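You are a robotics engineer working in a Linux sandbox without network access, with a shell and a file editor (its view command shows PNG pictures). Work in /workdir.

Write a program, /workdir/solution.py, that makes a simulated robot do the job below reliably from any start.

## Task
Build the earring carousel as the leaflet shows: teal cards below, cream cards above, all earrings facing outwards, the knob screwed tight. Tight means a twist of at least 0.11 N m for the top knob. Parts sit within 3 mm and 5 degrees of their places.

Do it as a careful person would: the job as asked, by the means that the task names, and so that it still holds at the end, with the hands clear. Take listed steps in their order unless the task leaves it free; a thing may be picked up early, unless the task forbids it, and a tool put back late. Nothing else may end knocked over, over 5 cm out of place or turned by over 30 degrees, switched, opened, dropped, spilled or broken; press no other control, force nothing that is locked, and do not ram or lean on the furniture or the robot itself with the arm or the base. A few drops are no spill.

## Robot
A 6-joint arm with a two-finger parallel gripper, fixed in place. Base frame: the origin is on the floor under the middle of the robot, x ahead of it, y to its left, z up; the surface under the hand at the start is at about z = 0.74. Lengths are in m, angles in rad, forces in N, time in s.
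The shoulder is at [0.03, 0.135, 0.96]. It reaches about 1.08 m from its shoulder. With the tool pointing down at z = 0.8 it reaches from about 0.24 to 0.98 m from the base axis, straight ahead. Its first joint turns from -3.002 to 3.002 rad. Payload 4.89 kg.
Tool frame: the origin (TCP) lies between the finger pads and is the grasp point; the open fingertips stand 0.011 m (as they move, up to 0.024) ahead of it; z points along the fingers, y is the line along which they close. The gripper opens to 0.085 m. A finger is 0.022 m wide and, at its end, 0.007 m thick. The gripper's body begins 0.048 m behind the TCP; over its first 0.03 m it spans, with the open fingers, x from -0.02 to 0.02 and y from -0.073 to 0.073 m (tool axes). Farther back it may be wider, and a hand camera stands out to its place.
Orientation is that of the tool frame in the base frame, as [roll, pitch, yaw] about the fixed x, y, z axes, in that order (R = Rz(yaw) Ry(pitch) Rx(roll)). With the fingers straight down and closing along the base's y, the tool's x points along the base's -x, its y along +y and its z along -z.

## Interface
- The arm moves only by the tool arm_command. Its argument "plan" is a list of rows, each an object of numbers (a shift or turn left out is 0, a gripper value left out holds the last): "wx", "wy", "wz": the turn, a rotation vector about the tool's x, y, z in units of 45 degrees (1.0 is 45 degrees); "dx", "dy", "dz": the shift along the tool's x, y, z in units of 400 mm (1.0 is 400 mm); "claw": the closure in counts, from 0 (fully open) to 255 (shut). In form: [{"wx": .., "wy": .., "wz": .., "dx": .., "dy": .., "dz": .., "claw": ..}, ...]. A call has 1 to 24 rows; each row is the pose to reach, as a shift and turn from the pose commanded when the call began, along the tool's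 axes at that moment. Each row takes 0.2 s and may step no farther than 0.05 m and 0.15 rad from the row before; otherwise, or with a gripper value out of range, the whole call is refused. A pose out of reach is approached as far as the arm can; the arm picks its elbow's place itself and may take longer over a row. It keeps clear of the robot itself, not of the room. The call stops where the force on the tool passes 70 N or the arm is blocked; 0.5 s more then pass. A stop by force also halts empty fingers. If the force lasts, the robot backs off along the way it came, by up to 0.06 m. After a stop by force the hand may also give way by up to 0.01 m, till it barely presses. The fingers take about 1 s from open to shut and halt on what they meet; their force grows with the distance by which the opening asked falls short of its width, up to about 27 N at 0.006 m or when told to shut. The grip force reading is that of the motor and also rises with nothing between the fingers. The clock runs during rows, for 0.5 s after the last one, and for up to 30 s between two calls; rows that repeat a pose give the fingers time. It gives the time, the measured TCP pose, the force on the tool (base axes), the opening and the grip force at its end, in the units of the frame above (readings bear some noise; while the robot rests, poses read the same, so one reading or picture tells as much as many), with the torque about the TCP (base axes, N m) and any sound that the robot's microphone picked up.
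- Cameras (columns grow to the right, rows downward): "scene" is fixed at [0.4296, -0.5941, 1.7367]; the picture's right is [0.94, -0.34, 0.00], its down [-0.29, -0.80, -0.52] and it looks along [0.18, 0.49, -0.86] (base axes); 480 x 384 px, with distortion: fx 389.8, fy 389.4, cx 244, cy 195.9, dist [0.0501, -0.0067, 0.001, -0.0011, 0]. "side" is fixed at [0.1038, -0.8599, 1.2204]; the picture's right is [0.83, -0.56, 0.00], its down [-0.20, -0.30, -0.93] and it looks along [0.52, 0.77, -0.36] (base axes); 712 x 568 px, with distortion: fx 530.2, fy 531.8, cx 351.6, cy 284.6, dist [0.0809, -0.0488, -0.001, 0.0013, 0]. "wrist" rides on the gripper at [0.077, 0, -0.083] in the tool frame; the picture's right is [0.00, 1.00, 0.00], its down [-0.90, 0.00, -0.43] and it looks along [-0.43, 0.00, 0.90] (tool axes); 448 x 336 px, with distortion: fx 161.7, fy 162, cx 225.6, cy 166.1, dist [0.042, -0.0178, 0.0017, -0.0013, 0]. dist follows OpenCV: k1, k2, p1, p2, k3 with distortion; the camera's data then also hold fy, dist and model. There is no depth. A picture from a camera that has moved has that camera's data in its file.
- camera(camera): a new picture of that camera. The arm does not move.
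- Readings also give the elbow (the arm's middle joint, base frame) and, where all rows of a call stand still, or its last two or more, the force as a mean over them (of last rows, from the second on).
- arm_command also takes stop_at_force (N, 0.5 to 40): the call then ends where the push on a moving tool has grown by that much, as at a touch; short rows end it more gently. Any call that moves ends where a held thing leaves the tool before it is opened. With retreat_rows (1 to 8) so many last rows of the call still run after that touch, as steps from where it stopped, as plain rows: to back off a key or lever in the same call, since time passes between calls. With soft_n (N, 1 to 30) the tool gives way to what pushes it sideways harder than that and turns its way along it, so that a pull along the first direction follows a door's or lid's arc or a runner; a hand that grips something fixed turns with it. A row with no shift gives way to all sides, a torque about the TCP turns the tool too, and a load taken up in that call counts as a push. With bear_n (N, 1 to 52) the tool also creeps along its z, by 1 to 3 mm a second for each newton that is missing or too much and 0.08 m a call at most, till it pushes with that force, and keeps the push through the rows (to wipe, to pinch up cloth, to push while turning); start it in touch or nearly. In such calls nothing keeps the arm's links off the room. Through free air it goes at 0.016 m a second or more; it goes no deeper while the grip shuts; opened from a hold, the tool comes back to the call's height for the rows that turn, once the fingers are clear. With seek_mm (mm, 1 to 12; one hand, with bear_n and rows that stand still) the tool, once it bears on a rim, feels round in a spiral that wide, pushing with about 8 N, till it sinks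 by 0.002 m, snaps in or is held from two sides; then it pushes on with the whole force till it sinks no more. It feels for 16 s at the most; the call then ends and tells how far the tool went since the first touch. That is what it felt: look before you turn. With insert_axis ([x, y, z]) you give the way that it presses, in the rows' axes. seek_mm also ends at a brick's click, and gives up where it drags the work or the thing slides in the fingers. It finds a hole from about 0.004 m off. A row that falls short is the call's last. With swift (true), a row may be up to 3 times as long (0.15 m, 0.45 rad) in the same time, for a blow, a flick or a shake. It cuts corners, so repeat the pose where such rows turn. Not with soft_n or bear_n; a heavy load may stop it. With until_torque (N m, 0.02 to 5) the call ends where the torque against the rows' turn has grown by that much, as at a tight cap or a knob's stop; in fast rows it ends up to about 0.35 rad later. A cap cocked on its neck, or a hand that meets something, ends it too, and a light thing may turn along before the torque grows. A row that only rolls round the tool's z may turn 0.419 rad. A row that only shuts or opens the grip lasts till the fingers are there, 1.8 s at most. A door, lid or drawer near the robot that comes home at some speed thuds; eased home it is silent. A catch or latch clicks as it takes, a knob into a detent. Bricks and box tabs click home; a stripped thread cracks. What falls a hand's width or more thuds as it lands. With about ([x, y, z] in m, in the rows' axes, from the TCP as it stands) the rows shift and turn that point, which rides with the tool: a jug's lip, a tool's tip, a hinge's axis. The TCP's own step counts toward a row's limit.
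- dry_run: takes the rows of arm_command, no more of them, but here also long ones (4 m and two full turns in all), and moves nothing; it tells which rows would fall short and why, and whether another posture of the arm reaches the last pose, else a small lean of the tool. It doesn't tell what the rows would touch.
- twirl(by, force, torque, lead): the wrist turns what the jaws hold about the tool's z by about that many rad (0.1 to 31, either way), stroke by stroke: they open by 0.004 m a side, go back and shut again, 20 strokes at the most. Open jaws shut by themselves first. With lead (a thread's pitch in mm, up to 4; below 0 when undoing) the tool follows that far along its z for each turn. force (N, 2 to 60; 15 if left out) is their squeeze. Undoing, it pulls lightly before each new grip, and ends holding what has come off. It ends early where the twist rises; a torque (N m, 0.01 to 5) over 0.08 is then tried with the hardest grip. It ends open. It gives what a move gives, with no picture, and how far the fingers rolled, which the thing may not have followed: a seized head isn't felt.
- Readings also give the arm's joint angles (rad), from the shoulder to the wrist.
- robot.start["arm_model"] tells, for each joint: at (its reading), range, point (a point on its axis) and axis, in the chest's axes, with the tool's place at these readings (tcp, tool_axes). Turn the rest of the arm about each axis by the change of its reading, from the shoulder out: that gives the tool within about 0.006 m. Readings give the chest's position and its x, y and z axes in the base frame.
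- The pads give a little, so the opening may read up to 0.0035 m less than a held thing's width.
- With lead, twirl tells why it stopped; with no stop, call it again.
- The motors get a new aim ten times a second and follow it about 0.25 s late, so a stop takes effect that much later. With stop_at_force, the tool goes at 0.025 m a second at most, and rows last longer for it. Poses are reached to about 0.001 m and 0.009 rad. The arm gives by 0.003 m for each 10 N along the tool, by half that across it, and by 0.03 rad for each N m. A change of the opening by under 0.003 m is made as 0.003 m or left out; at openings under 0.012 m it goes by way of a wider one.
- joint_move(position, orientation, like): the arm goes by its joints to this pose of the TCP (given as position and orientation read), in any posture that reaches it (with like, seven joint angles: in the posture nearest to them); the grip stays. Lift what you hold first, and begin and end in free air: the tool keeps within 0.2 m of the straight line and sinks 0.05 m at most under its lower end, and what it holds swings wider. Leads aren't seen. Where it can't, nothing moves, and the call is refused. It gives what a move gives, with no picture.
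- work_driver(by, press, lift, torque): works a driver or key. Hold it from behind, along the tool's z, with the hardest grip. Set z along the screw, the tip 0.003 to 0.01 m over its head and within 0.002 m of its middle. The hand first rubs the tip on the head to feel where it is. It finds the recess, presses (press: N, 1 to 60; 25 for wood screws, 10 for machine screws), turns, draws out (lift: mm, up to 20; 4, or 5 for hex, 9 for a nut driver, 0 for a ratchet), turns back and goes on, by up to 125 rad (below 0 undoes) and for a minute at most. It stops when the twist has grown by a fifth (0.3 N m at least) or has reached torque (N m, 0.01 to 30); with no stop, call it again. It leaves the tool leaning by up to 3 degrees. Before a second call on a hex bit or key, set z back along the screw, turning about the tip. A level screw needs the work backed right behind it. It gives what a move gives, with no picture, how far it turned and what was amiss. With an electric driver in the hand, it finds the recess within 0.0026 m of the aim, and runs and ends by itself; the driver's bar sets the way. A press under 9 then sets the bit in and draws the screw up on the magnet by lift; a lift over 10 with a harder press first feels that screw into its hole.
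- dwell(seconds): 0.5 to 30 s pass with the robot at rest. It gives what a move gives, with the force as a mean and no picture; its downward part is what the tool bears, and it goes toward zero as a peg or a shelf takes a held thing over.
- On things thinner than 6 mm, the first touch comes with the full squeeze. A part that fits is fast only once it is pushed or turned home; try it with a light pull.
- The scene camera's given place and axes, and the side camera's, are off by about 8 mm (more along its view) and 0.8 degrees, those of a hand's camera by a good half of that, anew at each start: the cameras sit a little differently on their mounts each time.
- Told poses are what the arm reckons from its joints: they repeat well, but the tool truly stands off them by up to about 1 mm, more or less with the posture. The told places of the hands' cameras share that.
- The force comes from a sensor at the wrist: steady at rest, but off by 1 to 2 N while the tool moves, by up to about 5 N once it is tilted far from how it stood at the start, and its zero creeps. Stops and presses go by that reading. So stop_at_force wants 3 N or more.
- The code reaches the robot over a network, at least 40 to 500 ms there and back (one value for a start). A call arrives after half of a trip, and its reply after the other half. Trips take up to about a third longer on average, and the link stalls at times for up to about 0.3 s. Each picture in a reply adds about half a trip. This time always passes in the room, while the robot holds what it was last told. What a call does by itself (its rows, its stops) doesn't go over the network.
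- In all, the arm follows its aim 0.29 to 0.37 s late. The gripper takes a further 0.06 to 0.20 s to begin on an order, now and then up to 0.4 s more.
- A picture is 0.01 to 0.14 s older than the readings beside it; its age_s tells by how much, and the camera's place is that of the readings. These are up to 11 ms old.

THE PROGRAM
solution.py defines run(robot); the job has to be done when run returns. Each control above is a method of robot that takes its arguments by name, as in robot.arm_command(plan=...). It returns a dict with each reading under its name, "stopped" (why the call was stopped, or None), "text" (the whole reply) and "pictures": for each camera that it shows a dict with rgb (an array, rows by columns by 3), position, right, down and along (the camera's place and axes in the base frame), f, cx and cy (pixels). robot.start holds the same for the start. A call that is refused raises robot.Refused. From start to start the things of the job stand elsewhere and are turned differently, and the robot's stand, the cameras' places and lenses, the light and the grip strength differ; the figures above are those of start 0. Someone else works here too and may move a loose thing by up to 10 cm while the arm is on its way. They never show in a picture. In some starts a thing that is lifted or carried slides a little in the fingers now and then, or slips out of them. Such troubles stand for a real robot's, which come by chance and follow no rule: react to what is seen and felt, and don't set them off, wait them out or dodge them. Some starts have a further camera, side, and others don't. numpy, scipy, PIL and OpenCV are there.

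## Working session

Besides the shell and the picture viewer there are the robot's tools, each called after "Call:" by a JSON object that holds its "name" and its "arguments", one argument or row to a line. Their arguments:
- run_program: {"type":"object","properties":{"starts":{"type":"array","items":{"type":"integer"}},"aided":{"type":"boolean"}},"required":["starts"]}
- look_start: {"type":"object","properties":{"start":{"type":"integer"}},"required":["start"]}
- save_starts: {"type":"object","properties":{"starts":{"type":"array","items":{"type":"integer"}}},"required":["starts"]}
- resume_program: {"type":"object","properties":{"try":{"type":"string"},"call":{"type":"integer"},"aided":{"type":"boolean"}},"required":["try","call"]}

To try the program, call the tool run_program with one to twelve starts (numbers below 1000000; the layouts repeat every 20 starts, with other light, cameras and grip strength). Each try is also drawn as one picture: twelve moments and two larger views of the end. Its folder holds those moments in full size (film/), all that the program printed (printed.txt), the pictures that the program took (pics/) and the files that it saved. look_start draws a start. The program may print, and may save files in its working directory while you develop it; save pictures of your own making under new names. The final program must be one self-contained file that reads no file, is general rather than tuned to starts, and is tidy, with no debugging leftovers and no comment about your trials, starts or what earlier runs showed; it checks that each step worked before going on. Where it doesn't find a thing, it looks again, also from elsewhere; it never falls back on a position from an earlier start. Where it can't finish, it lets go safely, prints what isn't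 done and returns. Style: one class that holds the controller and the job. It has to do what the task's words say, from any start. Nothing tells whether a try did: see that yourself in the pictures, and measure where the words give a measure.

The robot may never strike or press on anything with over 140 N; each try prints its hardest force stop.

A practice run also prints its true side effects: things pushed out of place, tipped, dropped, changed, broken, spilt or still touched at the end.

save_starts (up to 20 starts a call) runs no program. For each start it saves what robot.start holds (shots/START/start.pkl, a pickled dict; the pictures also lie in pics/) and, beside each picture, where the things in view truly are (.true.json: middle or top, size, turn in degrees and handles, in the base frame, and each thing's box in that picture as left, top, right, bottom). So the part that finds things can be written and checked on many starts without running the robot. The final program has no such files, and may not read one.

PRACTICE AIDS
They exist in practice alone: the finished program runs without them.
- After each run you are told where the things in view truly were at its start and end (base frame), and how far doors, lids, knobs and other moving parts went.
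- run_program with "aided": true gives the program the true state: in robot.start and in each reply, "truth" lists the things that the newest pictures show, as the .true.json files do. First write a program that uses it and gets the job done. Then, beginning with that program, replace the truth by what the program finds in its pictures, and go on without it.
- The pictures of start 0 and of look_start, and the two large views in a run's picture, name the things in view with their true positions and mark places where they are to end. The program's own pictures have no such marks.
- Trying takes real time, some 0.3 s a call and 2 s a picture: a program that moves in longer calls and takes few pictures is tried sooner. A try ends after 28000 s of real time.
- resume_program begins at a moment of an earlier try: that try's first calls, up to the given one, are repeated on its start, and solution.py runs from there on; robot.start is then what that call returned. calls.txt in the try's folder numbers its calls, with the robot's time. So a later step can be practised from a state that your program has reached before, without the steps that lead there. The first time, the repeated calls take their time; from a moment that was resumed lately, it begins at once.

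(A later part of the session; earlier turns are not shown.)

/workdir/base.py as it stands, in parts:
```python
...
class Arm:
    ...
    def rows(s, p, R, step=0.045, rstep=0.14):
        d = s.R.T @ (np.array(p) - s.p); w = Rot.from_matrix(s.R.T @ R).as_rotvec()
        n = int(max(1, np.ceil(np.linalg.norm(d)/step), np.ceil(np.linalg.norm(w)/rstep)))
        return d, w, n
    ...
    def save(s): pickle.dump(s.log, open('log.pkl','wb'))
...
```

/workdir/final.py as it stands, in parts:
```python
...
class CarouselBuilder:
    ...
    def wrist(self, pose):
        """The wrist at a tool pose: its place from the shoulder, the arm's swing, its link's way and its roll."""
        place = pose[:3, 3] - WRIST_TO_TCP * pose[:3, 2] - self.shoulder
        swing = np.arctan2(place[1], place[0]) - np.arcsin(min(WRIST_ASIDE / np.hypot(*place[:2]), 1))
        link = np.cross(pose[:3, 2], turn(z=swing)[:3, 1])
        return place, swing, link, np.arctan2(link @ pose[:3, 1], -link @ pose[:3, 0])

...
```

View /workdir/runs/070_start187/film.png

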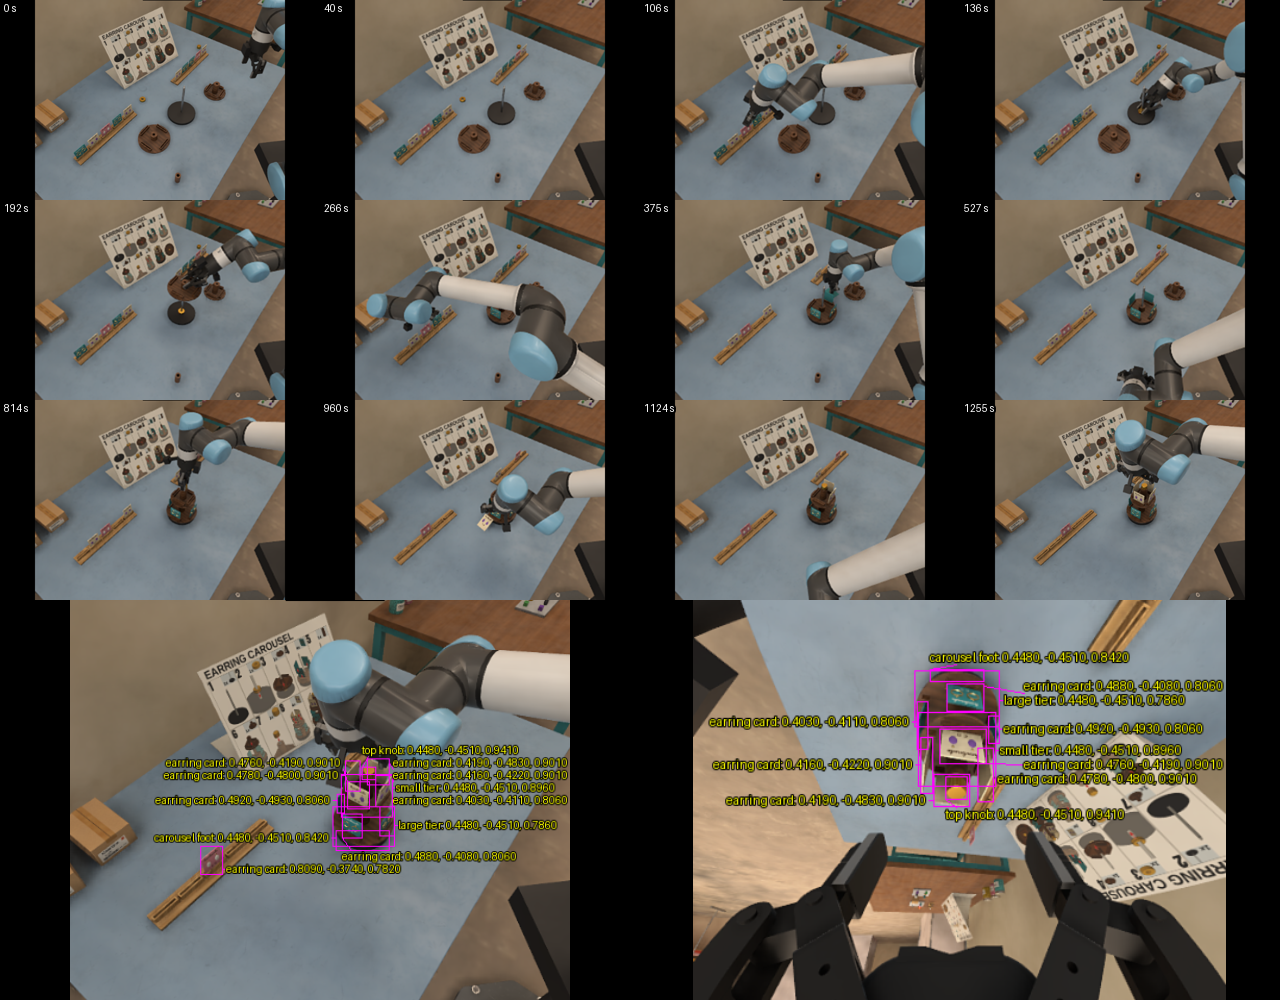

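```bash
cd /workdir; cat > endchk.py <<'E'
import numpy as np,sys
# foot xy; large yaw; small yaw; 4 teal (x,y,yaw); 4 cream (x,y,yaw)
D={
183:((628,-1),-91,89,[(567,0,-91),(688,-1,89),(628,60,179),(627,-61,-1)],[(627,-44,-1),(629,42,179),(669,-2,89),(585,-1,-91)]),
184:((591,-166),90,1,[(591,-106,-180),(591,-227,0),(651,-167,90),(530,-167,-90)],[(590,-124,-179),(592,-209,1),(632,-166,91),(548,-167,-89)]),
185:((632,-101),-157,-157,[(688,-77,113),(576,-124,-67),(609,-45,-157),(656,-157,23)],[(616,-63,-157),(650,-140,23),(671,-85,113),(594,-118,-67)]),
186:((585,-198),-92,178,[(587,-137,178),(583,-258,-2),(645,-200,88),(524,-195,-92)],[(626,-200,88),(583,-241,-2),(587,-156,178),(542,-197,-92)]),
187:((448,-451),137,-42,[(488,-408,137),(403,-411,-133),(492,-493,47),(406,-496,-43)],[(416,-422,-132),(476,-419,138),(478,-480,48),(419,-483,-42)]),
188:((640,-179),48,49,[(680,-134,138),(684,-220,48),(599,-224,-42),(595,-138,-132)],[(611,-210,-41),(671,-207,49),(667,-148,139),(608,-151,-131)]),
189:((607,-35),-112,-112,[(550,-13,-112),(662,-58,68),(583,-91,-22),(630,21,158)],[(590,-75,-22),(566,-20,-112),(621,3,158),(645,-52,68)]),
190:((607,173),-115,-116,[(632,227,155),(552,199,-115),(661,146,65),(581,117,-25)],[(569,192,-116),(589,134,-26),(625,211,154),(644,154,64)]),
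191:((532,-56),113,113,[(588,-34,113),(508,-3,-157),(555,-113,23),(478,-80,-67)],[(548,-96,23),(571,-40,113),(516,-18,-157),(493,-73,-67)]),
192:((655,-44),-155,116,[(711,-19,115),(601,-70,-65),(680,-99,25),(631,11,-155)],[(638,-7,-154),(617,-63,-64),(693,-26,116),(674,-83,26)]),
193:((636,-115),-110,158,[(657,-58,160),(616,-172,-20),(693,-135,70),(579,-95,-110)],[(675,-130,68),(652,-75,158),(621,-152,-22),(597,-98,-112)]),
194:((649,-251),155,154,[(674,-197,155),(704,-277,65),(624,-307,-25),(594,-226,-115)],[(667,-213,154),(687,-269,64),(631,-290,-26),(611,-233,-116)]),
}
for k,(c,a,b,T,C) in D.items():
    out=[]
    for G,ty in((T,a),(C,b)):
        r=[];s=[];y=[]
        for x0,y0,yaw in G:
            f=np.radians(yaw-90); d=np.array([x0,y0])-c
            r.append(d@[np.cos(f),np.sin(f)]); s.append(abs(d@[-np.sin(f),np.cos(f)])); y.append(abs((yaw-ty+45)%90-45))
        out.append(f'out {min(r):.0f}..{max(r):.0f} mm, aside<={max(s):.1f}, yaw<={max(y)}')
    print(k,'tiers',(a-b+45)%90-45,'|',*out,sep='  ')
E
python3 endchk.py; ls runs/070_start183/pics | tail -6; ls runs/070_start183/pics | wc -l
cat > mont.py <<'E'
import sys,glob,numpy as np
from PIL import Image,ImageDraw
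runs=sys.argv[2:]; rows=[]
for r in runs:
    P=sorted(glob.glob(f'runs/{r}/pics/*wrist.png'))[-4:]
    ims=[Image.open(p).convert('RGB').crop((150,55,300,235)).resize((200,240),Image.LANCZOS) for p in P]
    ImageDraw.Draw(ims[0]).text((2,2),r[-3:],fill='red')
    rows.append(np.hstack(ims))
h=(len(rows)+1)//2
rows+= [np.zeros_like(rows[0])]*(2*h-len(rows))
Image.fromarray(np.hstack([np.vstack(rows[:h]),np.vstack(rows[h:])])).save(sys.argv[1])
E
python3 mont.py v/end1.png $(cd runs; ls -d 070_*)
```

```text
183  tiers  0  |  out 60..61 mm, aside<=1.1, yaw<=0  out 41..43 mm, aside<=0.8, yaw<=0
184  tiers  -1  |  out 60..61 mm, aside<=1.0, yaw<=0  out 41..43 mm, aside<=0.7, yaw<=0
185  tiers  0  |  out 61..61 mm, aside<=0.7, yaw<=0  out 41..43 mm, aside<=1.3, yaw<=0
186  tiers  0  |  out 60..61 mm, aside<=0.9, yaw<=0  out 41..43 mm, aside<=0.6, yaw<=0
187  tiers  -1  |  out 59..62 mm, aside<=1.4, yaw<=0  out 42..43 mm, aside<=1.5, yaw<=0
188  tiers  -1  |  out 60..61 mm, aside<=1.0, yaw<=0  out 41..43 mm, aside<=1.5, yaw<=0
189  tiers  0  |  out 60..61 mm, aside<=1.3, yaw<=0  out 40..44 mm, aside<=1.5, yaw<=0
190  tiers  1  |  out 60..62 mm, aside<=1.6, yaw<=0  out 42..43 mm, aside<=0.9, yaw<=0
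191  tiers  0  |  out 58..61 mm, aside<=1.6, yaw<=0  out 41..43 mm, aside<=0.9, yaw<=0
192  tiers  -1  |  out 60..61 mm, aside<=1.5, yaw<=0  out 41..43 mm, aside<=0.9, yaw<=0
193  tiers  2  |  out 60..61 mm, aside<=0.7, yaw<=0  out 40..43 mm, aside<=1.2, yaw<=0
194  tiers  1  |  out 60..61 mm, aside<=1.0, yaw<=0  out 42..43 mm, aside<=0.9, yaw<=0
420_wrist.json
420_wrist.png
423_wrist.json
423_wrist.png
426_wrist.json
426_wrist.png
174
```

View /workdir/v/end1.png

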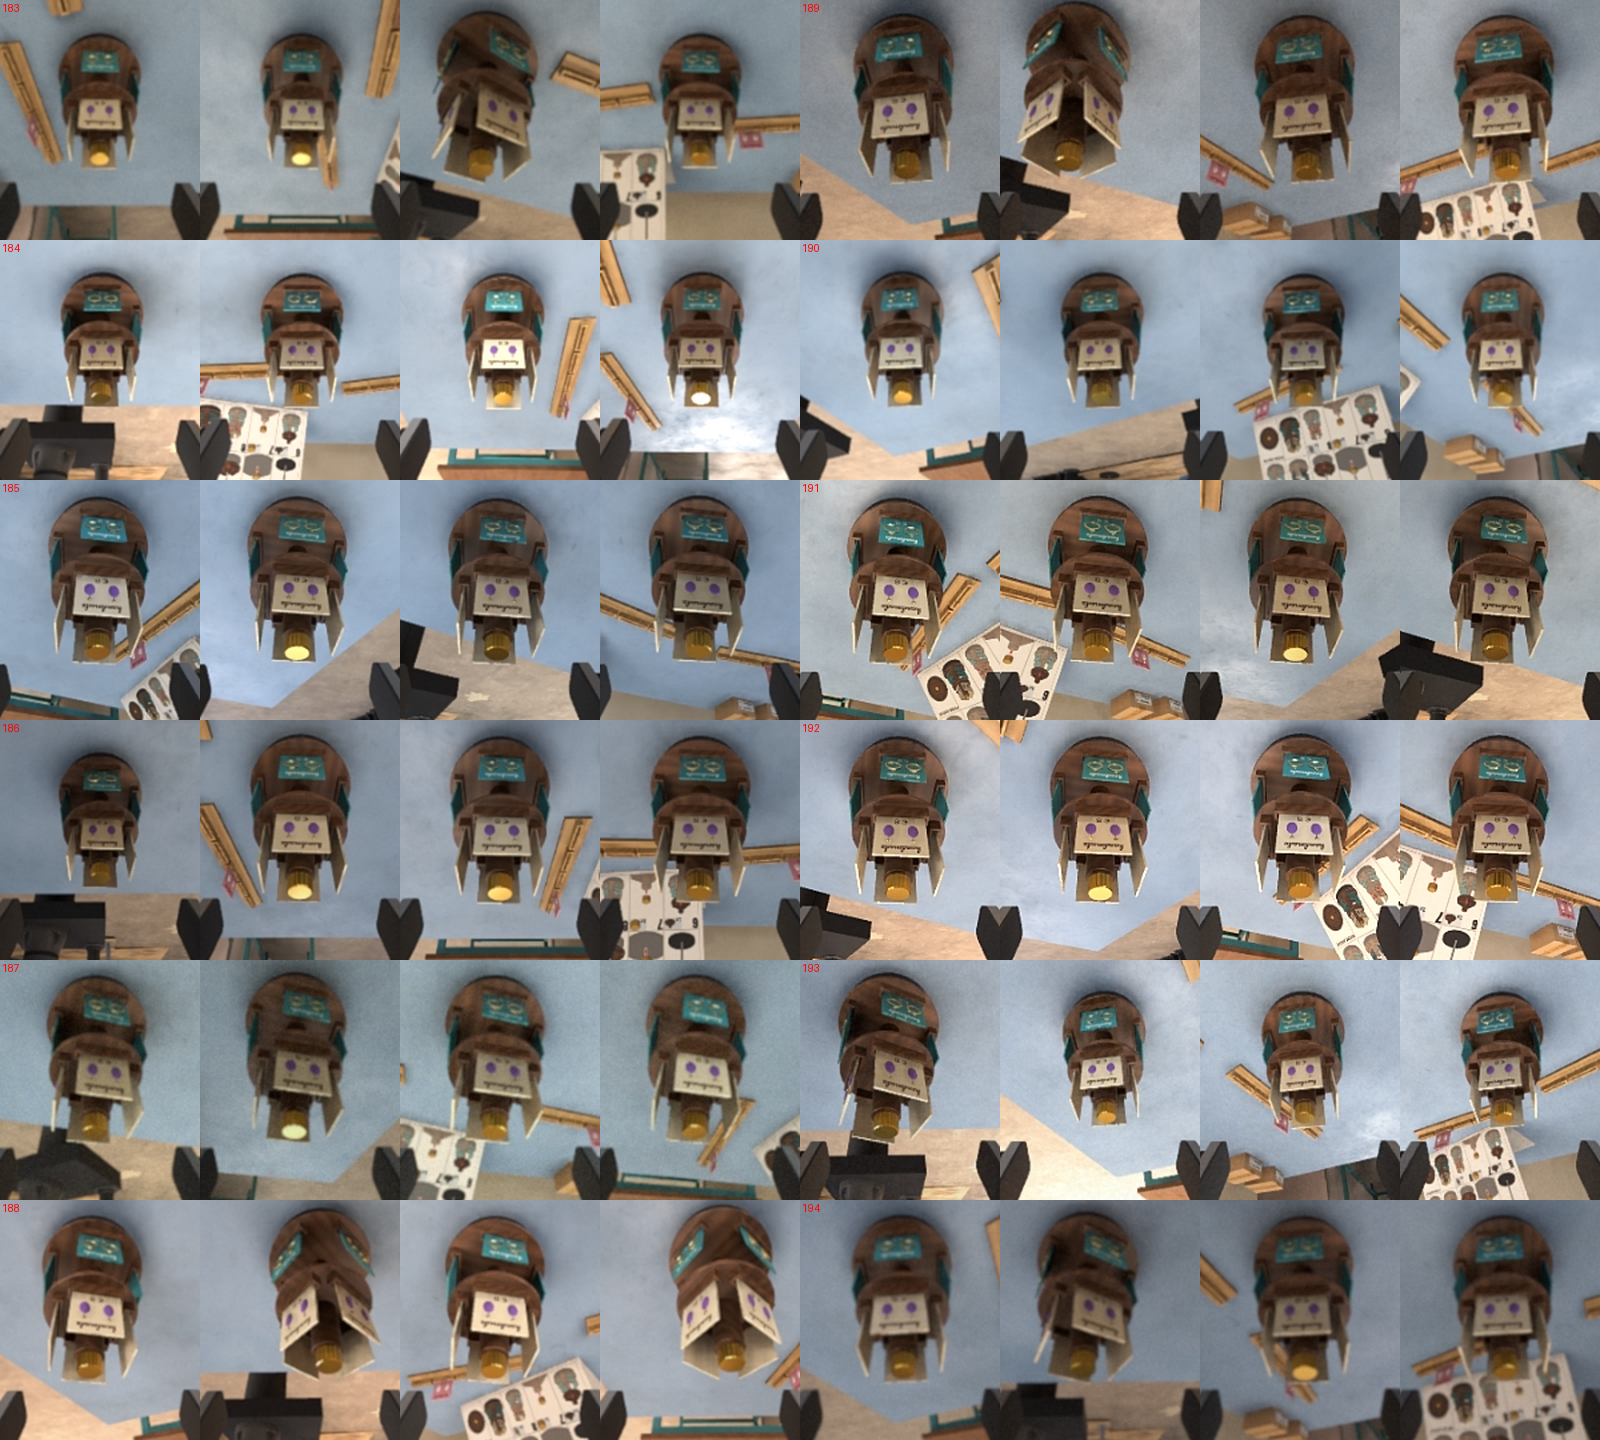

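Call:
{"name": "run_program", "arguments": {
  "starts": [195,196,197,198,199,200,201,202,7313,50426,318107,904415],
  "aided": false
}}

```text
start 195: the program ran to its end; ended at 942 s after 404 calls; force stops 0; side effects: none; picture: runs/071_start195/film.png
truly, at the start (base frame, m): carousel foot middle [0.614, -0.073, 0.842], turned 66.0 degrees; bearing ring middle [0.696, 0.054, 0.745], turned 95.0 degrees; spacer tube middle [0.715, 0.199, 0.767], turned -159.0 degrees; large tier middle [0.582, 0.206, 0.76], turned 164.0 degrees; earring card middle [0.793, 0.336, 0.782], turned -90.0 degrees; earring card middle [0.793, 0.132, 0.782], turned -90.0 degrees; earring card middle [0.775, -0.263, 0.782], turned -91.0 degrees; earring card middle [0.774, -0.331, 0.782], turned -91.0 degrees; small tier middle [0.612, -0.286, 0.775], turned 39.0 degrees; earring card middle [0.793, 0.268, 0.782], turned -90.0 degrees; earring card middle [0.793, 0.064, 0.782], turned -90.0 degrees; earring card middle [0.777, -0.195, 0.782], turned -91.0 degrees; earring card middle [0.771, -0.467, 0.782], turned -91.0 degrees; top knob middle [0.621, -0.403, 0.749], turned 36.0 degrees; earring card middle [0.793, 0.2, 0.782], turned -90.0 degrees; card rack middle [0.795, 0.2, 0.751], turned -90.0 degrees
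truly, at the end (base frame, m): carousel foot middle [0.614, -0.073, 0.842], turned 66.0 degrees; bearing ring middle [0.614, -0.073, 0.761], turned 69.0 degrees; spacer tube middle [0.614, -0.073, 0.834], turned -158.0 degrees; large tier middle [0.614, -0.073, 0.786], turned 157.0 degrees; earring card middle [0.558, -0.05, 0.806], turned -113.0 degrees; earring card middle [0.591, -0.129, 0.806], turned -23.0 degrees; earring card middle [0.67, -0.096, 0.806], turned 67.0 degrees; earring card middle [0.636, -0.018, 0.806], turned 157.0 degrees; small tier middle [0.613, -0.072, 0.896], turned 68.0 degrees; earring card middle [0.597, -0.112, 0.901], turned -22.0 degrees; earring card middle [0.628, -0.033, 0.901], turned 158.0 degrees; earring card middle [0.653, -0.088, 0.901], turned 68.0 degrees; earring card middle [0.574, -0.055, 0.901], turned -112.0 degrees; top knob middle [0.614, -0.073, 0.941], turned 40.0 degrees; earring card middle [0.794, 0.2, 0.782], turned -90.0 degrees
Setback at the large tier: the arm stopped in row 6: the held thing left the tool; the commanded pose is now the measured one.
The carousel is built.

start 196: the program ran to its end; ended at 999 s after 401 calls; force stops 0; side effects: none; picture: runs/071_start196/film.png
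truly, at the start (base frame, m): carousel foot middle [0.697, -0.054, 0.842], turned 61.0 degrees; bearing ring middle [0.724, 0.434, 0.745], turned 31.0 degrees; spacer tube middle [0.808, 0.45, 0.767], turned 115.0 degrees; large tier middle [0.637, 0.192, 0.76], turned -122.0 degrees; earring card middle [0.874, 0.348, 0.782], turned -81.0 degrees; earring card middle [0.906, 0.147, 0.782], turned -81.0 degrees; earring card middle [0.847, -0.217, 0.782], turned -87.0 degrees; earring card middle [0.851, -0.285, 0.782], turned -87.0 degrees; small tier middle [0.726, -0.252, 0.775], turned 166.0 degrees; earring card middle [0.885, 0.281, 0.782], turned -81.0 degrees; earring card middle [0.917, 0.079, 0.782], turned -81.0 degrees; earring card middle [0.844, -0.149, 0.782], turned -87.0 degrees; earring card middle [0.858, -0.421, 0.782], turned -87.0 degrees; top knob middle [0.66, -0.383, 0.749], turned -50.0 degrees
truly, at the end (base frame, m): carousel foot middle [0.697, -0.054, 0.842], turned 61.0 degrees; bearing ring middle [0.696, -0.054, 0.761], turned 34.0 degrees; spacer tube middle [0.696, -0.053, 0.834], turned 138.0 degrees; large tier middle [0.696, -0.053, 0.786], turned -113.0 degrees; earring card middle [0.641, -0.029, 0.806], turned -113.0 degrees; earring card middle [0.672, -0.109, 0.806], turned -23.0 degrees; earring card middle [0.72, 0.003, 0.806], turned 157.0 degrees; earring card middle [0.752, -0.077, 0.806], turned 67.0 degrees; small tier middle [0.697, -0.053, 0.896], turned 156.0 degrees; earring card middle [0.714, -0.014, 0.901], turned 156.0 degrees; earring card middle [0.679, -0.092, 0.901], turned -24.0 degrees; earring card middle [0.735, -0.071, 0.901], turned 66.0 degrees; earring card middle [0.66, -0.035, 0.901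], turned -114.0 degrees; top knob middle [0.697, -0.054, 0.941], turned -47.0 degrees; card rack middle [0.853, -0.285, 0.751], turned -87.0 degrees; earring card middle [0.855, -0.353, 0.782], turned -87.0 degrees
Setback at teal card 2: the arm stopped in row 4: the held thing left the tool; the commanded pose is now the measured one.
The carousel is built.

start 197: the program ran to its end; ended at 969 s after 436 calls; force stops 0; side effects: none; picture: runs/071_start197/film.png
truly, at the start (base frame, m): carousel foot middle [0.602, -0.095, 0.842], turned 67.0 degrees; bearing ring middle [0.879, 0.427, 0.745], turned -133.0 degrees; spacer tube middle [0.902, 0.354, 0.767], turned -171.0 degrees; large tier middle [0.563, 0.134, 0.76], turned -81.0 degrees; earring card middle [0.934, 0.237, 0.782], turned -106.0 degrees; earring card middle [0.877, 0.041, 0.782], turned -106.0 degrees; earring card middle [0.778, -0.226, 0.782], turned -91.0 degrees; earring card middle [0.777, -0.294, 0.782], turned -91.0 degrees; small tier middle [0.636, -0.288, 0.775], turned -68.0 degrees; earring card middle [0.915, 0.172, 0.782], turned -106.0 degrees; earring card middle [0.858, -0.024, 0.782], turned -106.0 degrees; earring card middle [0.78, -0.158, 0.782], turned -91.0 degrees; earring card middle [0.774, -0.43, 0.782], turned -91.0 degrees; top knob middle [0.432, -0.352, 0.749], turned 66.0 degrees; earring card middle [0.775, -0.362, 0.782], turned -91.0 degrees; card rack middle [0.779, -0.294, 0.751], turned -91.0 degrees
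truly, at the end (base frame, m): carousel foot middle [0.602, -0.095, 0.842], turned 67.0 degrees; bearing ring middle [0.602, -0.095, 0.761], turned -159.0 degrees; spacer tube middle [0.602, -0.095, 0.834], turned -177.0 degrees; large tier middle [0.602, -0.095, 0.786], turned -91.0 degrees; earring card middle [0.541, -0.093, 0.806], turned -91.0 degrees; earring card middle [0.663, -0.096, 0.806], turned 89.0 degrees; earring card middle [0.603, -0.034, 0.806], turned 179.0 degrees; earring card middle [0.601, -0.155, 0.806], turned -1.0 degrees; small tier middle [0.602, -0.095, 0.896], turned -92.0 degrees; earring card middle [0.604, -0.052, 0.901], turned 178.0 degrees; earring card middle [0.602, -0.138, 0.901], turned -2.0 degrees; earring card middle [0.642, -0.096, 0.901], turned 88.0 degrees; earring card middle [0.56, -0.093, 0.901], turned -92.0 degrees; top knob middle [0.602, -0.095, 0.941], turned 63.0 degrees; earring card middle [0.776, -0.362, 0.782], turned -91.0 degrees; card rack middle [0.779, -0.294, 0.751], turned -91.0 degrees
Setback at cream card 2: the arm stopped in row 4: the held thing left the tool; the commanded pose is now the measured one.
The carousel is built.

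start 198: the program ran to its end; ended at 1050 s after 423 calls; force stops 0; side effects: none; picture: runs/071_start198/film.png
truly, at the start (base frame, m): carousel foot middle [0.608, -0.186, 0.842], turned -78.0 degrees; bearing ring middle [0.64, 0.306, 0.745], turned -124.0 degrees; spacer tube middle [0.591, -0.072, 0.767], turned -1.0 degrees; large tier middle [0.543, 0.064, 0.76], turned 109.0 degrees; earring card middle [0.773, 0.221, 0.782], turned -76.0 degrees; earring card middle [0.823, 0.023, 0.782], turned -76.0 degrees; earring card middle [0.753, -0.336, 0.782], turned -89.0 degrees; earring card middle [0.754, -0.404, 0.782], turned -89.0 degrees; small tier middle [0.573, -0.485, 0.775], turned -114.0 degrees; earring card middle [0.79, 0.155, 0.782], turned -76.0 degrees; earring card middle [0.84, -0.043, 0.782], turned -76.0 degrees; earring card middle [0.751, -0.268, 0.782], turned -89.0 degrees; earring card middle [0.758, -0.54, 0.782], turned -89.0 degrees; top knob middle [0.686, -0.365, 0.749], turned -106.0 degrees
truly, at the end (base frame, m): carousel foot middle [0.608, -0.186, 0.842], turned -78.0 degrees; bearing ring middle [0.608, -0.187, 0.761], turned -156.0 degrees; spacer tube middle [0.609, -0.187, 0.834], turned 4.0 degrees; large tier middle [0.608, -0.186, 0.786], turned 88.0 degrees; earring card middle [0.668, -0.188, 0.806], turned 88.0 degrees; earring card middle [0.606, -0.247, 0.806], turned -2.0 degrees; earring card middle [0.548, -0.183, 0.806], turned -92.0 degrees; earring card middle [0.611, -0.125, 0.806], turned 178.0 degrees; small tier middle [0.608, -0.186, 0.896], turned -92.0 degrees; earring card middle [0.609, -0.144, 0.901], turned 178.0 degrees; earring card middle [0.607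, -0.229, 0.901], turned -2.0 degrees; earring card middle [0.65, -0.187, 0.901], turned 88.0 degrees; earring card middle [0.565, -0.185, 0.901], turned -92.0 degrees; top knob middle [0.608, -0.186, 0.941], turned -104.0 degrees; card rack middle [0.756, -0.404, 0.751], turned -89.0 degrees; earring card middle [0.756, -0.472, 0.782], turned -89.0 degrees
Setback at the ring: the arm stopped in row 3: the held thing left the tool; the commanded pose is now the measured one.
Setback at the large tier: the arm stopped in row 6: the held thing left the tool; the commanded pose is now the measured one.
The carousel is built.

start 199: the program ran to its end; ended at 1377 s after 523 calls; force stops 0; side effects: none; picture: runs/071_start199/film.png
truly, at the start (base frame, m): carousel foot middle [0.567, -0.231, 0.842], turned -90.0 degrees; bearing ring middle [0.813, -0.145, 0.745], turned -112.0 degrees; spacer tube middle [0.631, 0.183, 0.767], turned -129.0 degrees; large tier middle [0.498, 0.018, 0.76], turned -176.0 degrees; earring card middle [0.742, 0.18, 0.782], turned -91.0 degrees; earring card middle [0.739, -0.024, 0.782], turned -91.0 degrees; earring card middle [0.745, -0.342, 0.782], turned -77.0 degrees; earring card middle [0.761, -0.408, 0.782], turned -77.0 degrees; small tier middle [0.567, -0.459, 0.775], turned -176.0 degrees; earring card middle [0.741, 0.112, 0.782], turned -91.0 degrees; earring card middle [0.739, -0.092, 0.782], turned -91.0 degrees; earring card middle [0.73, -0.276, 0.782], turned -77.0 degrees; earring card middle [0.793, -0.541, 0.782], turned -77.0 degrees; top knob middle [0.605, -0.357, 0.749], turned 72.0 degrees; earring card middle [0.74, 0.044, 0.782], turned -91.0 degrees; card rack middle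 [0.742, 0.044, 0.751], turned -91.0 degrees
truly, at the end (base frame, m): carousel foot middle [0.567, -0.231, 0.842], turned -90.0 degrees; bearing ring middle [0.567, -0.231, 0.761], turned -157.0 degrees; spacer tube middle [0.567, -0.231, 0.834], turned -128.0 degrees; large tier middle [0.567, -0.231, 0.786], turned -179.0 degrees; earring card middle [0.568, -0.292, 0.806], turned 1.0 degrees; earring card middle [0.567, -0.171, 0.806], turned -179.0 degrees; earring card middle [0.627, -0.23, 0.806], turned 91.0 degrees; earring card middle [0.506, -0.233, 0.806], turned -89.0 degrees; small tier middle [0.566, -0.231, 0.896], turned -178.0 degrees; earring card middle [0.565, -0.189, 0.901], turned -178.0 degrees; earring card middle [0.606, -0.23, 0.901], turned 92.0 degrees; earring card middle [0.568, -0.274, 0.901], turned 2.0 degrees; earring card middle [0.524, -0.233, 0.901], turned -88.0 degrees; top knob middle [0.567, -0.231, 0.941], turned 77.0 degrees
Setback at teal card 3: the arm stopped in row 6: the held thing left the tool; the commanded pose is now the measured one.
Setback at cream card 4: the arm stopped in row 14: the held thing left the tool; the commanded pose is now the measured one.
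The carousel is built.

start 200: the program ran to its end; ended at 932 s after 384 calls; force stops 0; side effects: none; picture: runs/071_start200/film.png
truly, at the start (base frame, m): carousel foot middle [0.538, -0.06, 0.842], turned 79.0 degrees; bearing ring middle [0.797, 0.428, 0.745], turned 68.0 degrees; spacer tube middle [0.786, 0.105, 0.767], turned -164.0 degrees; large tier middle [0.469, 0.152, 0.76], turned -132.0 degrees; earring card middle [0.718, 0.209, 0.782], turned -94.0 degrees; earring card middle [0.705, 0.005, 0.782], turned -94.0 degrees; earring card middle [0.807, -0.246, 0.782], turned -87.0 degrees; earring card middle [0.81, -0.313, 0.782], turned -87.0 degrees; small tier middle [0.49, -0.281, 0.775], turned -128.0 degrees; earring card middle [0.713, 0.141, 0.782], turned -94.0 degrees; earring card middle [0.7, -0.063, 0.782], turned -94.0 degrees; earring card middle [0.803, -0.178, 0.782], turned -87.0 degrees; earring card middle [0.817, -0.449, 0.782], turned -87.0 degrees; top knob middle [0.694, -0.358, 0.749], turned 153.0 degrees; earring card middle [0.709, 0.073, 0.782], turned -94.0 degrees; card rack middle [0.711, 0.073, 0.751], turned -94.0 degrees
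truly, at the end (base frame, m): carousel foot middle [0.538, -0.06, 0.842], turned 79.0 degrees; bearing ring middle [0.538, -0.059, 0.761], turned 92.0 degrees; spacer tube middle [0.538, -0.059, 0.834], turned 177.0 degrees; large tier middle [0.538, -0.06, 0.786], turned -159.0 degrees; earring card middle [0.482, -0.082, 0.806], turned -69.0 degrees; earring card middle [0.56, -0.116, 0.806], turned 21.0 degrees; earring card middle [0.594, -0.039, 0.806], turned 111.0 degrees; earring card middle [0.517, -0.003, 0.806], turned -159.0 degrees; small tier middle [0.539, -0.059, 0.896], turned -159.0 degrees; earring card middle [0.578, -0.045, 0.901], turned 111.0 degrees; earring card middle [0.523, -0.02, 0.901], turned -159.0 degrees; earring card middle [0.554, -0.099, 0.901], turned 21.0 degrees; earring card middle [0.499, -0.075, 0.901], turned -69.0 degrees; top knob middle [0.538, -0.06, 0.941], turned 116.0 degrees; earring card middle [0.709, 0.073, 0.782], turned -94.0 degrees; card rack middle [0.711, 0.073, 0.751], turned -94.0 degrees
Setback at the knob: the knob is not where it was.
The carousel is built.

start 201: the program ran to its end; ended at 885 s after 395 calls; force stops 0; side effects: none; picture: runs/071_start201/film.png
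truly, at the start (base frame, m): carousel foot middle [0.522, -0.202, 0.842], turned 178.0 degrees; bearing ring middle [0.617, 0.223, 0.745], turned 160.0 degrees; spacer tube middle [0.598, 0.156, 0.767], turned -3.0 degrees; large tier middle [0.545, 0.011, 0.76], turned 19.0 degrees; earring card middle [0.684, 0.153, 0.782], turned -89.0 degrees; earring card middle [0.688, -0.051, 0.782], turned -89.0 degrees; earring card middle [0.743, -0.382, 0.782], turned -90.0 degrees; earring card middle [0.743, -0.45, 0.782], turned -90.0 degrees; small tier middle [0.613, -0.374, 0.775], turned -78.0 degrees; earring card middle [0.685, 0.085, 0.782], turned -89.0 degrees; earring card middle [0.69, -0.119, 0.782], turned -89.0 degrees; earring card middle [0.743, -0.314, 0.782], turned -90.0 degrees; earring card middle [0.743, -0.586, 0.782], turned -90.0 degrees; top knob middle [0.594, -0.634, 0.749], turned 8.0 degrees; earring card middle [0.687, 0.017, 0.782], turned -89.0 degrees; card rack middle [0.689, 0.017, 0.751], turned -89.0 degrees
truly, at the end (base frame, m): carousel foot middle [0.505, -0.143, 0.842], turned 178.0 degrees; bearing ring middle [0.505, -0.143, 0.761], turned 111.0 degrees; spacer tube middle [0.505, -0.142, 0.834], turned 5.0 degrees; large tier middle [0.505, -0.142, 0.786], turned 22.0 degrees; earring card middle [0.449, -0.164, 0.806], turned -68.0 degrees; earring card middle [0.528, -0.197, 0.806], turned 22.0 degrees; earring card middle [0.56, -0.119, 0.806], turned 112.0 degrees; earring card middle [0.481, -0.087, 0.806], turned -158.0 degrees; small tier middle [0.505, -0.142, 0.896], turned -67.0 degrees; earring card middle [0.542, -0.126, 0.901], turned 113.0 degrees; earring card middle [0.489, -0.103, 0.901], turned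 -157.0 degrees; earring card middle [0.522, -0.182, 0.901], turned 23.0 degrees; earring card middle [0.466, -0.159, 0.901], turned -67.0 degrees; top knob middle [0.505, -0.143, 0.941], turned 15.0 degrees; earring card middle [0.687, 0.017, 0.782], turned -89.0 degrees
Setback at cream card 1: the arm stopped in row 4: the held thing left the tool; the commanded pose is now the measured one.
The carousel is built.

start 202: the program ran to its end; ended at 915 s after 378 calls; force stops 0; side effects: none; picture: runs/071_start202/film.png
truly, at the start (base frame, m): carousel foot middle [0.647, -0.149, 0.842], turned 2.0 degrees; bearing ring middle [0.723, 0.202, 0.745], turned 168.0 degrees; spacer tube middle [0.861, 0.309, 0.767], turned -126.0 degrees; large tier middle [0.653, 0.041, 0.76], turned -77.0 degrees; earring card middle [0.846, 0.191, 0.782], turned -90.0 degrees; earring card middle [0.847, -0.013, 0.782], turned -90.0 degrees; earring card middle [0.863, -0.262, 0.782], turned -89.0 degrees; earring card middle [0.864, -0.33, 0.782], turned -89.0 degrees; small tier middle [0.7, -0.381, 0.775], turned -73.0 degrees; earring card middle [0.846, 0.123, 0.782], turned -90.0 degrees; earring card middle [0.848, -0.081, 0.782], turned -90.0 degrees; earring card middle [0.861, -0.194, 0.782], turned -89.0 degrees; earring card middle [0.867, -0.466, 0.782], turned -89.0 degrees; top knob middle [0.682, -0.49, 0.749], turned 146.0 degrees; earring card middle [0.865, -0.398, 0.782], turned -89.0 degrees; card rack middle [0.866, -0.33, 0.751], turned -89.0 degrees
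truly, at the end (base frame, m): carousel foot middle [0.647, -0.149, 0.842], turned 2.0 degrees; bearing ring middle [0.647, -0.149, 0.761], turned 165.0 degrees; spacer tube middle [0.647, -0.149, 0.834], turned -130.0 degrees; large tier middle [0.647, -0.149, 0.786], turned -70.0 degrees; earring card middle [0.627, -0.091, 0.806], turned -160.0 degrees; earring card middle [0.704, -0.128, 0.806], turned 110.0 degrees; earring card middle [0.668, -0.206, 0.806], turned 20.0 degrees; earring card middle [0.59, -0.17, 0.806], turned -70.0 degrees; small tier middle [0.647, -0.149, 0.896], turned -71.0 degrees; earring card middle [0.632, -0.109, 0.901], turned -161.0 degrees; earring card middle [0.687, -0.135, 0.901], turned 109.0 degrees; earring card middle [0.66, -0.189, 0.901], turned 19.0 degrees; earring card middle [0.607, -0.164, 0.901], turned -71.0 degrees; top knob middle [0.647, -0.149, 0.941], turned 105.0 degrees; earring card middle [0.848, 0.055, 0.782], turned -90.0 degrees; card rack middle [0.866, -0.33, 0.751], turned -89.0 degrees
The carousel is built.

start 7313: the program ran to its end; ended at 1047 s after 409 calls; force stops 0; side effects: none; picture: runs/071_start7313/film.png
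truly, at the start (base frame, m): carousel foot middle [0.636, -0.115, 0.842], turned 17.0 degrees; bearing ring middle [0.883, 0.186, 0.745], turned -119.0 degrees; spacer tube middle [0.907, -0.067, 0.767], turned -18.0 degrees; large tier middle [0.611, 0.109, 0.76], turned -112.0 degrees; earring card middle [0.78, 0.196, 0.782], turned -83.0 degrees; earring card middle [0.805, -0.007, 0.782], turned -83.0 degrees; earring card middle [0.839, -0.29, 0.782], turned -92.0 degrees; earring card middle [0.836, -0.358, 0.782], turned -92.0 degrees; small tier middle [0.669, -0.335, 0.775], turned 168.0 degrees; earring card middle [0.788, 0.128, 0.782], turned -83.0 degrees; earring card middle [0.814, -0.074, 0.782], turned -83.0 degrees; earring card middle [0.842, -0.222, 0.782], turned -92.0 degrees; earring card middle [0.83, -0.494, 0.782], turned -92.0 degrees; top knob middle [0.629, -0.454, 0.749], turned 80.0 degrees; earring card middle [0.797, 0.061, 0.782], turned -83.0 degrees; card rack middle [0.799, 0.061, 0.751], turned -83.0 degrees
truly, at the end (base frame, m): carousel foot middle [0.636, -0.115, 0.842], turned 17.0 degrees; bearing ring middle [0.637, -0.115, 0.761], turned -137.0 degrees; spacer tube middle [0.636, -0.114, 0.834], turned -12.0 degrees; large tier middle [0.636, -0.114, 0.786], turned -132.0 degrees; earring card middle [0.676, -0.071, 0.806], turned 138.0 degrees; earring card middle [0.592, -0.073, 0.806], turned -132.0 degrees; earring card middle [0.681, -0.155, 0.806], turned 48.0 degrees; earring card middle [0.591, -0.155, 0.812], turned -43.0 degrees; small tier middle [0.637, -0.114, 0.896], turned 137.0 degrees; earring card middle [0.666, -0.084, 0.901], turned 137.0 degrees; earring card middle [0.668, -0.144, 0.901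], turned 47.0 degrees; earring card middle [0.606, -0.086, 0.901], turned -133.0 degrees; earring card middle [0.608, -0.146, 0.901], turned -43.0 degrees; top knob middle [0.636, -0.115, 0.941], turned 86.0 degrees; earring card middle [0.797, 0.061, 0.782], turned -83.0 degrees; card rack middle [0.798, 0.061, 0.751], turned -83.0 degrees
Setback at teal card 1: the arm stopped in row 4: the held thing left the tool; the commanded pose is now the measured one.
Setback at the small tier: the arm stopped in row 6: the held thing left the tool; the commanded pose is now the measured one.
The carousel is built.

start 50426: the program ran to its end; ended at 685 s after 201 calls; force stops 0; side effects: none; picture: runs/071_start50426/film.png
truly, at the start (base frame, m): carousel foot middle [0.585, -0.198, 0.842], turned -90.0 degrees; bearing ring middle [0.86, -0.101, 0.745], turned -102.0 degrees; spacer tube middle [0.666, -0.052, 0.767], turned -161.0 degrees; large tier middle [0.518, -0.015, 0.76], turned -93.0 degrees; earring card middle [0.724, 0.147, 0.782], turned -84.0 degrees; earring card middle [0.747, -0.056, 0.782], turned -84.0 degrees; earring card middle [0.727, -0.364, 0.782], turned -90.0 degrees; earring card middle [0.727, -0.432, 0.782], turned -90.0 degrees; small tier middle [0.619, -0.365, 0.775], turned -176.0 degrees; earring card middle [0.731, 0.079, 0.782], turned -84.0 degrees; earring card middle [0.754, -0.123, 0.782], turned -84.0 degrees; earring card middle [0.728, -0.296, 0.782], turned -90.0 degrees; earring card middle [0.727, -0.568, 0.782], turned -90.0 degrees; top knob middle [0.433, -0.296, 0.749], turned 113.0 degrees; earring card middle [0.739, 0.012, 0.782], turned -84.0 degrees; card rack middle [0.741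, 0.012, 0.751], turned -84.0 degrees
truly, at the end (base frame, m): carousel foot middle [0.585, -0.198, 0.842], turned -90.0 degrees; bearing ring middle [0.783, -0.208, 0.745], turned -116.0 degrees; spacer tube middle [0.666, -0.052, 0.767], turned -161.0 degrees; large tier middle [0.518, -0.015, 0.76], turned -93.0 degrees; earring card middle [0.724, 0.147, 0.782], turned -84.0 degrees; earring card middle [0.747, -0.056, 0.782], turned -84.0 degrees; earring card middle [0.727, -0.364, 0.782], turned -90.0 degrees; earring card middle [0.727, -0.432, 0.782], turned -90.0 degrees; small tier middle [0.619, -0.365, 0.775], turned -176.0 degrees; earring card middle [0.731, 0.079, 0.782], turned -84.0 degrees; earring card middle [0.754, -0.123, 0.782], turned -84.0 degrees; earring card middle [0.728, -0.296, 0.782], turned -90.0 degrees; earring card middle [0.727, -0.568, 0.782], turned -90.0 degrees; top knob middle [0.433, -0.296, 0.749], turned 113.0 degrees; earring card middle [0.739, 0.012, 0.782], turned -84.0 degrees; card rack middle [0.741, 0.012, 0.751], turned -84.0 degrees
Setback at the ring: the ring is not where it was.
Setback at the ring: the arm stopped in row 21: the held thing left the tool; the commanded pose is now the measured one.
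Setback at the ring: the fingers did not close on the ring.
Setback at the ring: there is no clear way to take the ring.
Setback at the ring: there is no clear way to take the ring.
Setback at the ring: there is no clear way to take the ring.
Setback at the ring: there is no clear way to take the ring.
Setback at the ring: there is no clear way to take the ring.
Not done: the ring, the large tier, teal card 1, teal card 2, teal card 3, teal card 4, the spacer, the check of the teal cards, the small tier, the knob, cream card 1, cream card 2, cream card 3, cream card 4, the check of the cream cards

start 318107: the program ran to its end; ended at 956 s after 440 calls; force stops 0; side effects: none; picture: runs/071_start318107/film.png
truly, at the start (base frame, m): carousel foot middle [0.448, -0.451, 0.842], turned -22.0 degrees; bearing ring middle [0.634, -0.566, 0.745], turned -15.0 degrees; spacer tube middle [0.526, -0.125, 0.767], turned 50.0 degrees; large tier middle [0.599, -0.327, 0.76], turned 135.0 degrees; earring card middle [0.909, -0.282, 0.782], turned -137.0 degrees; earring card middle [0.759, -0.42, 0.782], turned -137.0 degrees; earring card middle [0.375, -0.733, 0.782], turned -136.0 degrees; earring card middle [0.326, -0.78, 0.782], turned -136.0 degrees; small tier middle [0.242, -0.567, 0.775], turned -41.0 degrees; earring card middle [0.859, -0.328, 0.782], turned -137.0 degrees; earring card middle [0.709, -0.466, 0.782], turned -137.0 degrees; earring card middle [0.424, -0.685, 0.782], turned -136.0 degrees; earring card middle [0.229, -0.875, 0.782], turned -136.0 degrees; top knob middle [0.234, -0.961, 0.749], turned -102.0 degrees
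truly, at the end (base frame, m): carousel foot middle [0.448, -0.451, 0.842], turned -22.0 degrees; bearing ring middle [0.449, -0.451, 0.761], turned -40.0 degrees; spacer tube middle [0.448, -0.451, 0.834], turned 45.0 degrees; large tier middle [0.448, -0.452, 0.786], turned 137.0 degrees; earring card middle [0.49, -0.408, 0.806], turned 137.0 degrees; earring card middle [0.404, -0.41, 0.806], turned -133.0 degrees; earring card middle [0.491, -0.492, 0.806], turned 47.0 degrees; earring card middle [0.406, -0.495, 0.806], turned -43.0 degrees; small tier middle [0.448, -0.451, 0.896], turned -43.0 degrees; earring card middle [0.417, -0.422, 0.901], turned -133.0 degrees; earring card middle [0.477, -0.42, 0.901], turned 137.0 degrees; earring card middle [0.478, -0.481, 0.901], turned 47.0 degrees; earring card middle [0.419, -0.482, 0.901], turned -43.0 degrees; top knob middle [0.448, -0.451, 0.941], turned -132.0 degrees; earring card middle [0.809, -0.374, 0.782], turned -137.0 degrees; card rack middle [0.811, -0.375, 0.751], turned -137.0 degrees
Setback at teal card 1: the arm stopped in row 4: the held thing left the tool; the commanded pose is now the measured one.
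Setback at the knob: the arm stopped in row 5: the held thing left the tool; the commanded pose is now the measured one.
The carousel is built.

start 904415: the program ran to its end; ended at 1223 s after 515 calls; force stops 0; side effects: none; picture: runs/071_start904415/film.png
truly, at the start (base frame, m): carousel foot middle [0.614, -0.073, 0.842], turned 66.0 degrees; bearing ring middle [0.696, 0.054, 0.745], turned 95.0 degrees; spacer tube middle [0.715, 0.199, 0.767], turned -159.0 degrees; large tier middle [0.582, 0.206, 0.76], turned 164.0 degrees; earring card middle [0.793, 0.336, 0.782], turned -90.0 degrees; earring card middle [0.793, 0.132, 0.782], turned -90.0 degrees; earring card middle [0.775, -0.263, 0.782], turned -91.0 degrees; earring card middle [0.774, -0.331, 0.782], turned -91.0 degrees; small tier middle [0.612, -0.286, 0.775], turned 39.0 degrees; earring card middle [0.793, 0.268, 0.782], turned -90.0 degrees; earring card middle [0.793, 0.064, 0.782], turned -90.0 degrees; earring card middle [0.777, -0.195, 0.782], turned -91.0 degrees; earring card middle [0.771, -0.467, 0.782], turned -91.0 degrees; top knob middle [0.621, -0.403, 0.749], turned 36.0 degrees; earring card middle [0.793, 0.2, 0.782], turned -90.0 degrees; card rack middle [0.795, 0.2, 0.751], turned -90.0 degrees
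truly, at the end (base frame, m): carousel foot middle [0.614, -0.073, 0.842], turned 66.0 degrees; bearing ring middle [0.613, -0.073, 0.761], turned 52.0 degrees; spacer tube middle [0.614, -0.074, 0.834], turned -157.0 degrees; large tier middle [0.614, -0.073, 0.786], turned 137.0 degrees; earring card middle [0.656, -0.03, 0.806], turned 137.0 degrees; earring card middle [0.573, -0.118, 0.806], turned -43.0 degrees; earring card middle [0.658, -0.116, 0.806], turned 47.0 degrees; earring card middle [0.57, -0.032, 0.806], turned -133.0 degrees; small tier middle [0.613, -0.073, 0.896], turned 46.0 degrees; earring card middle [0.583, -0.044, 0.901], turned -134.0 degrees; earring card middle [0.642, -0.042, 0.901], turned 136.0 degrees; earring card middle [0.644, -0.103, 0.901], turned 46.0 degrees; earring card middle [0.584, -0.104, 0.901], turned -44.0 degrees; top knob middle [0.614, -0.073, 0.941], turned 44.0 degrees; earring card middle [0.793, 0.2, 0.782], turned -90.0 degrees; card rack middle [0.795, 0.2, 0.751], turned -90.0 degrees
Setback at teal card 3: the arm stopped in row 5: the held thing left the tool; the commanded pose is now the measured one.
Setback at cream card 3: the arm stopped in row 12: the held thing left the tool; the commanded pose is now the measured one.
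The carousel is built.
```

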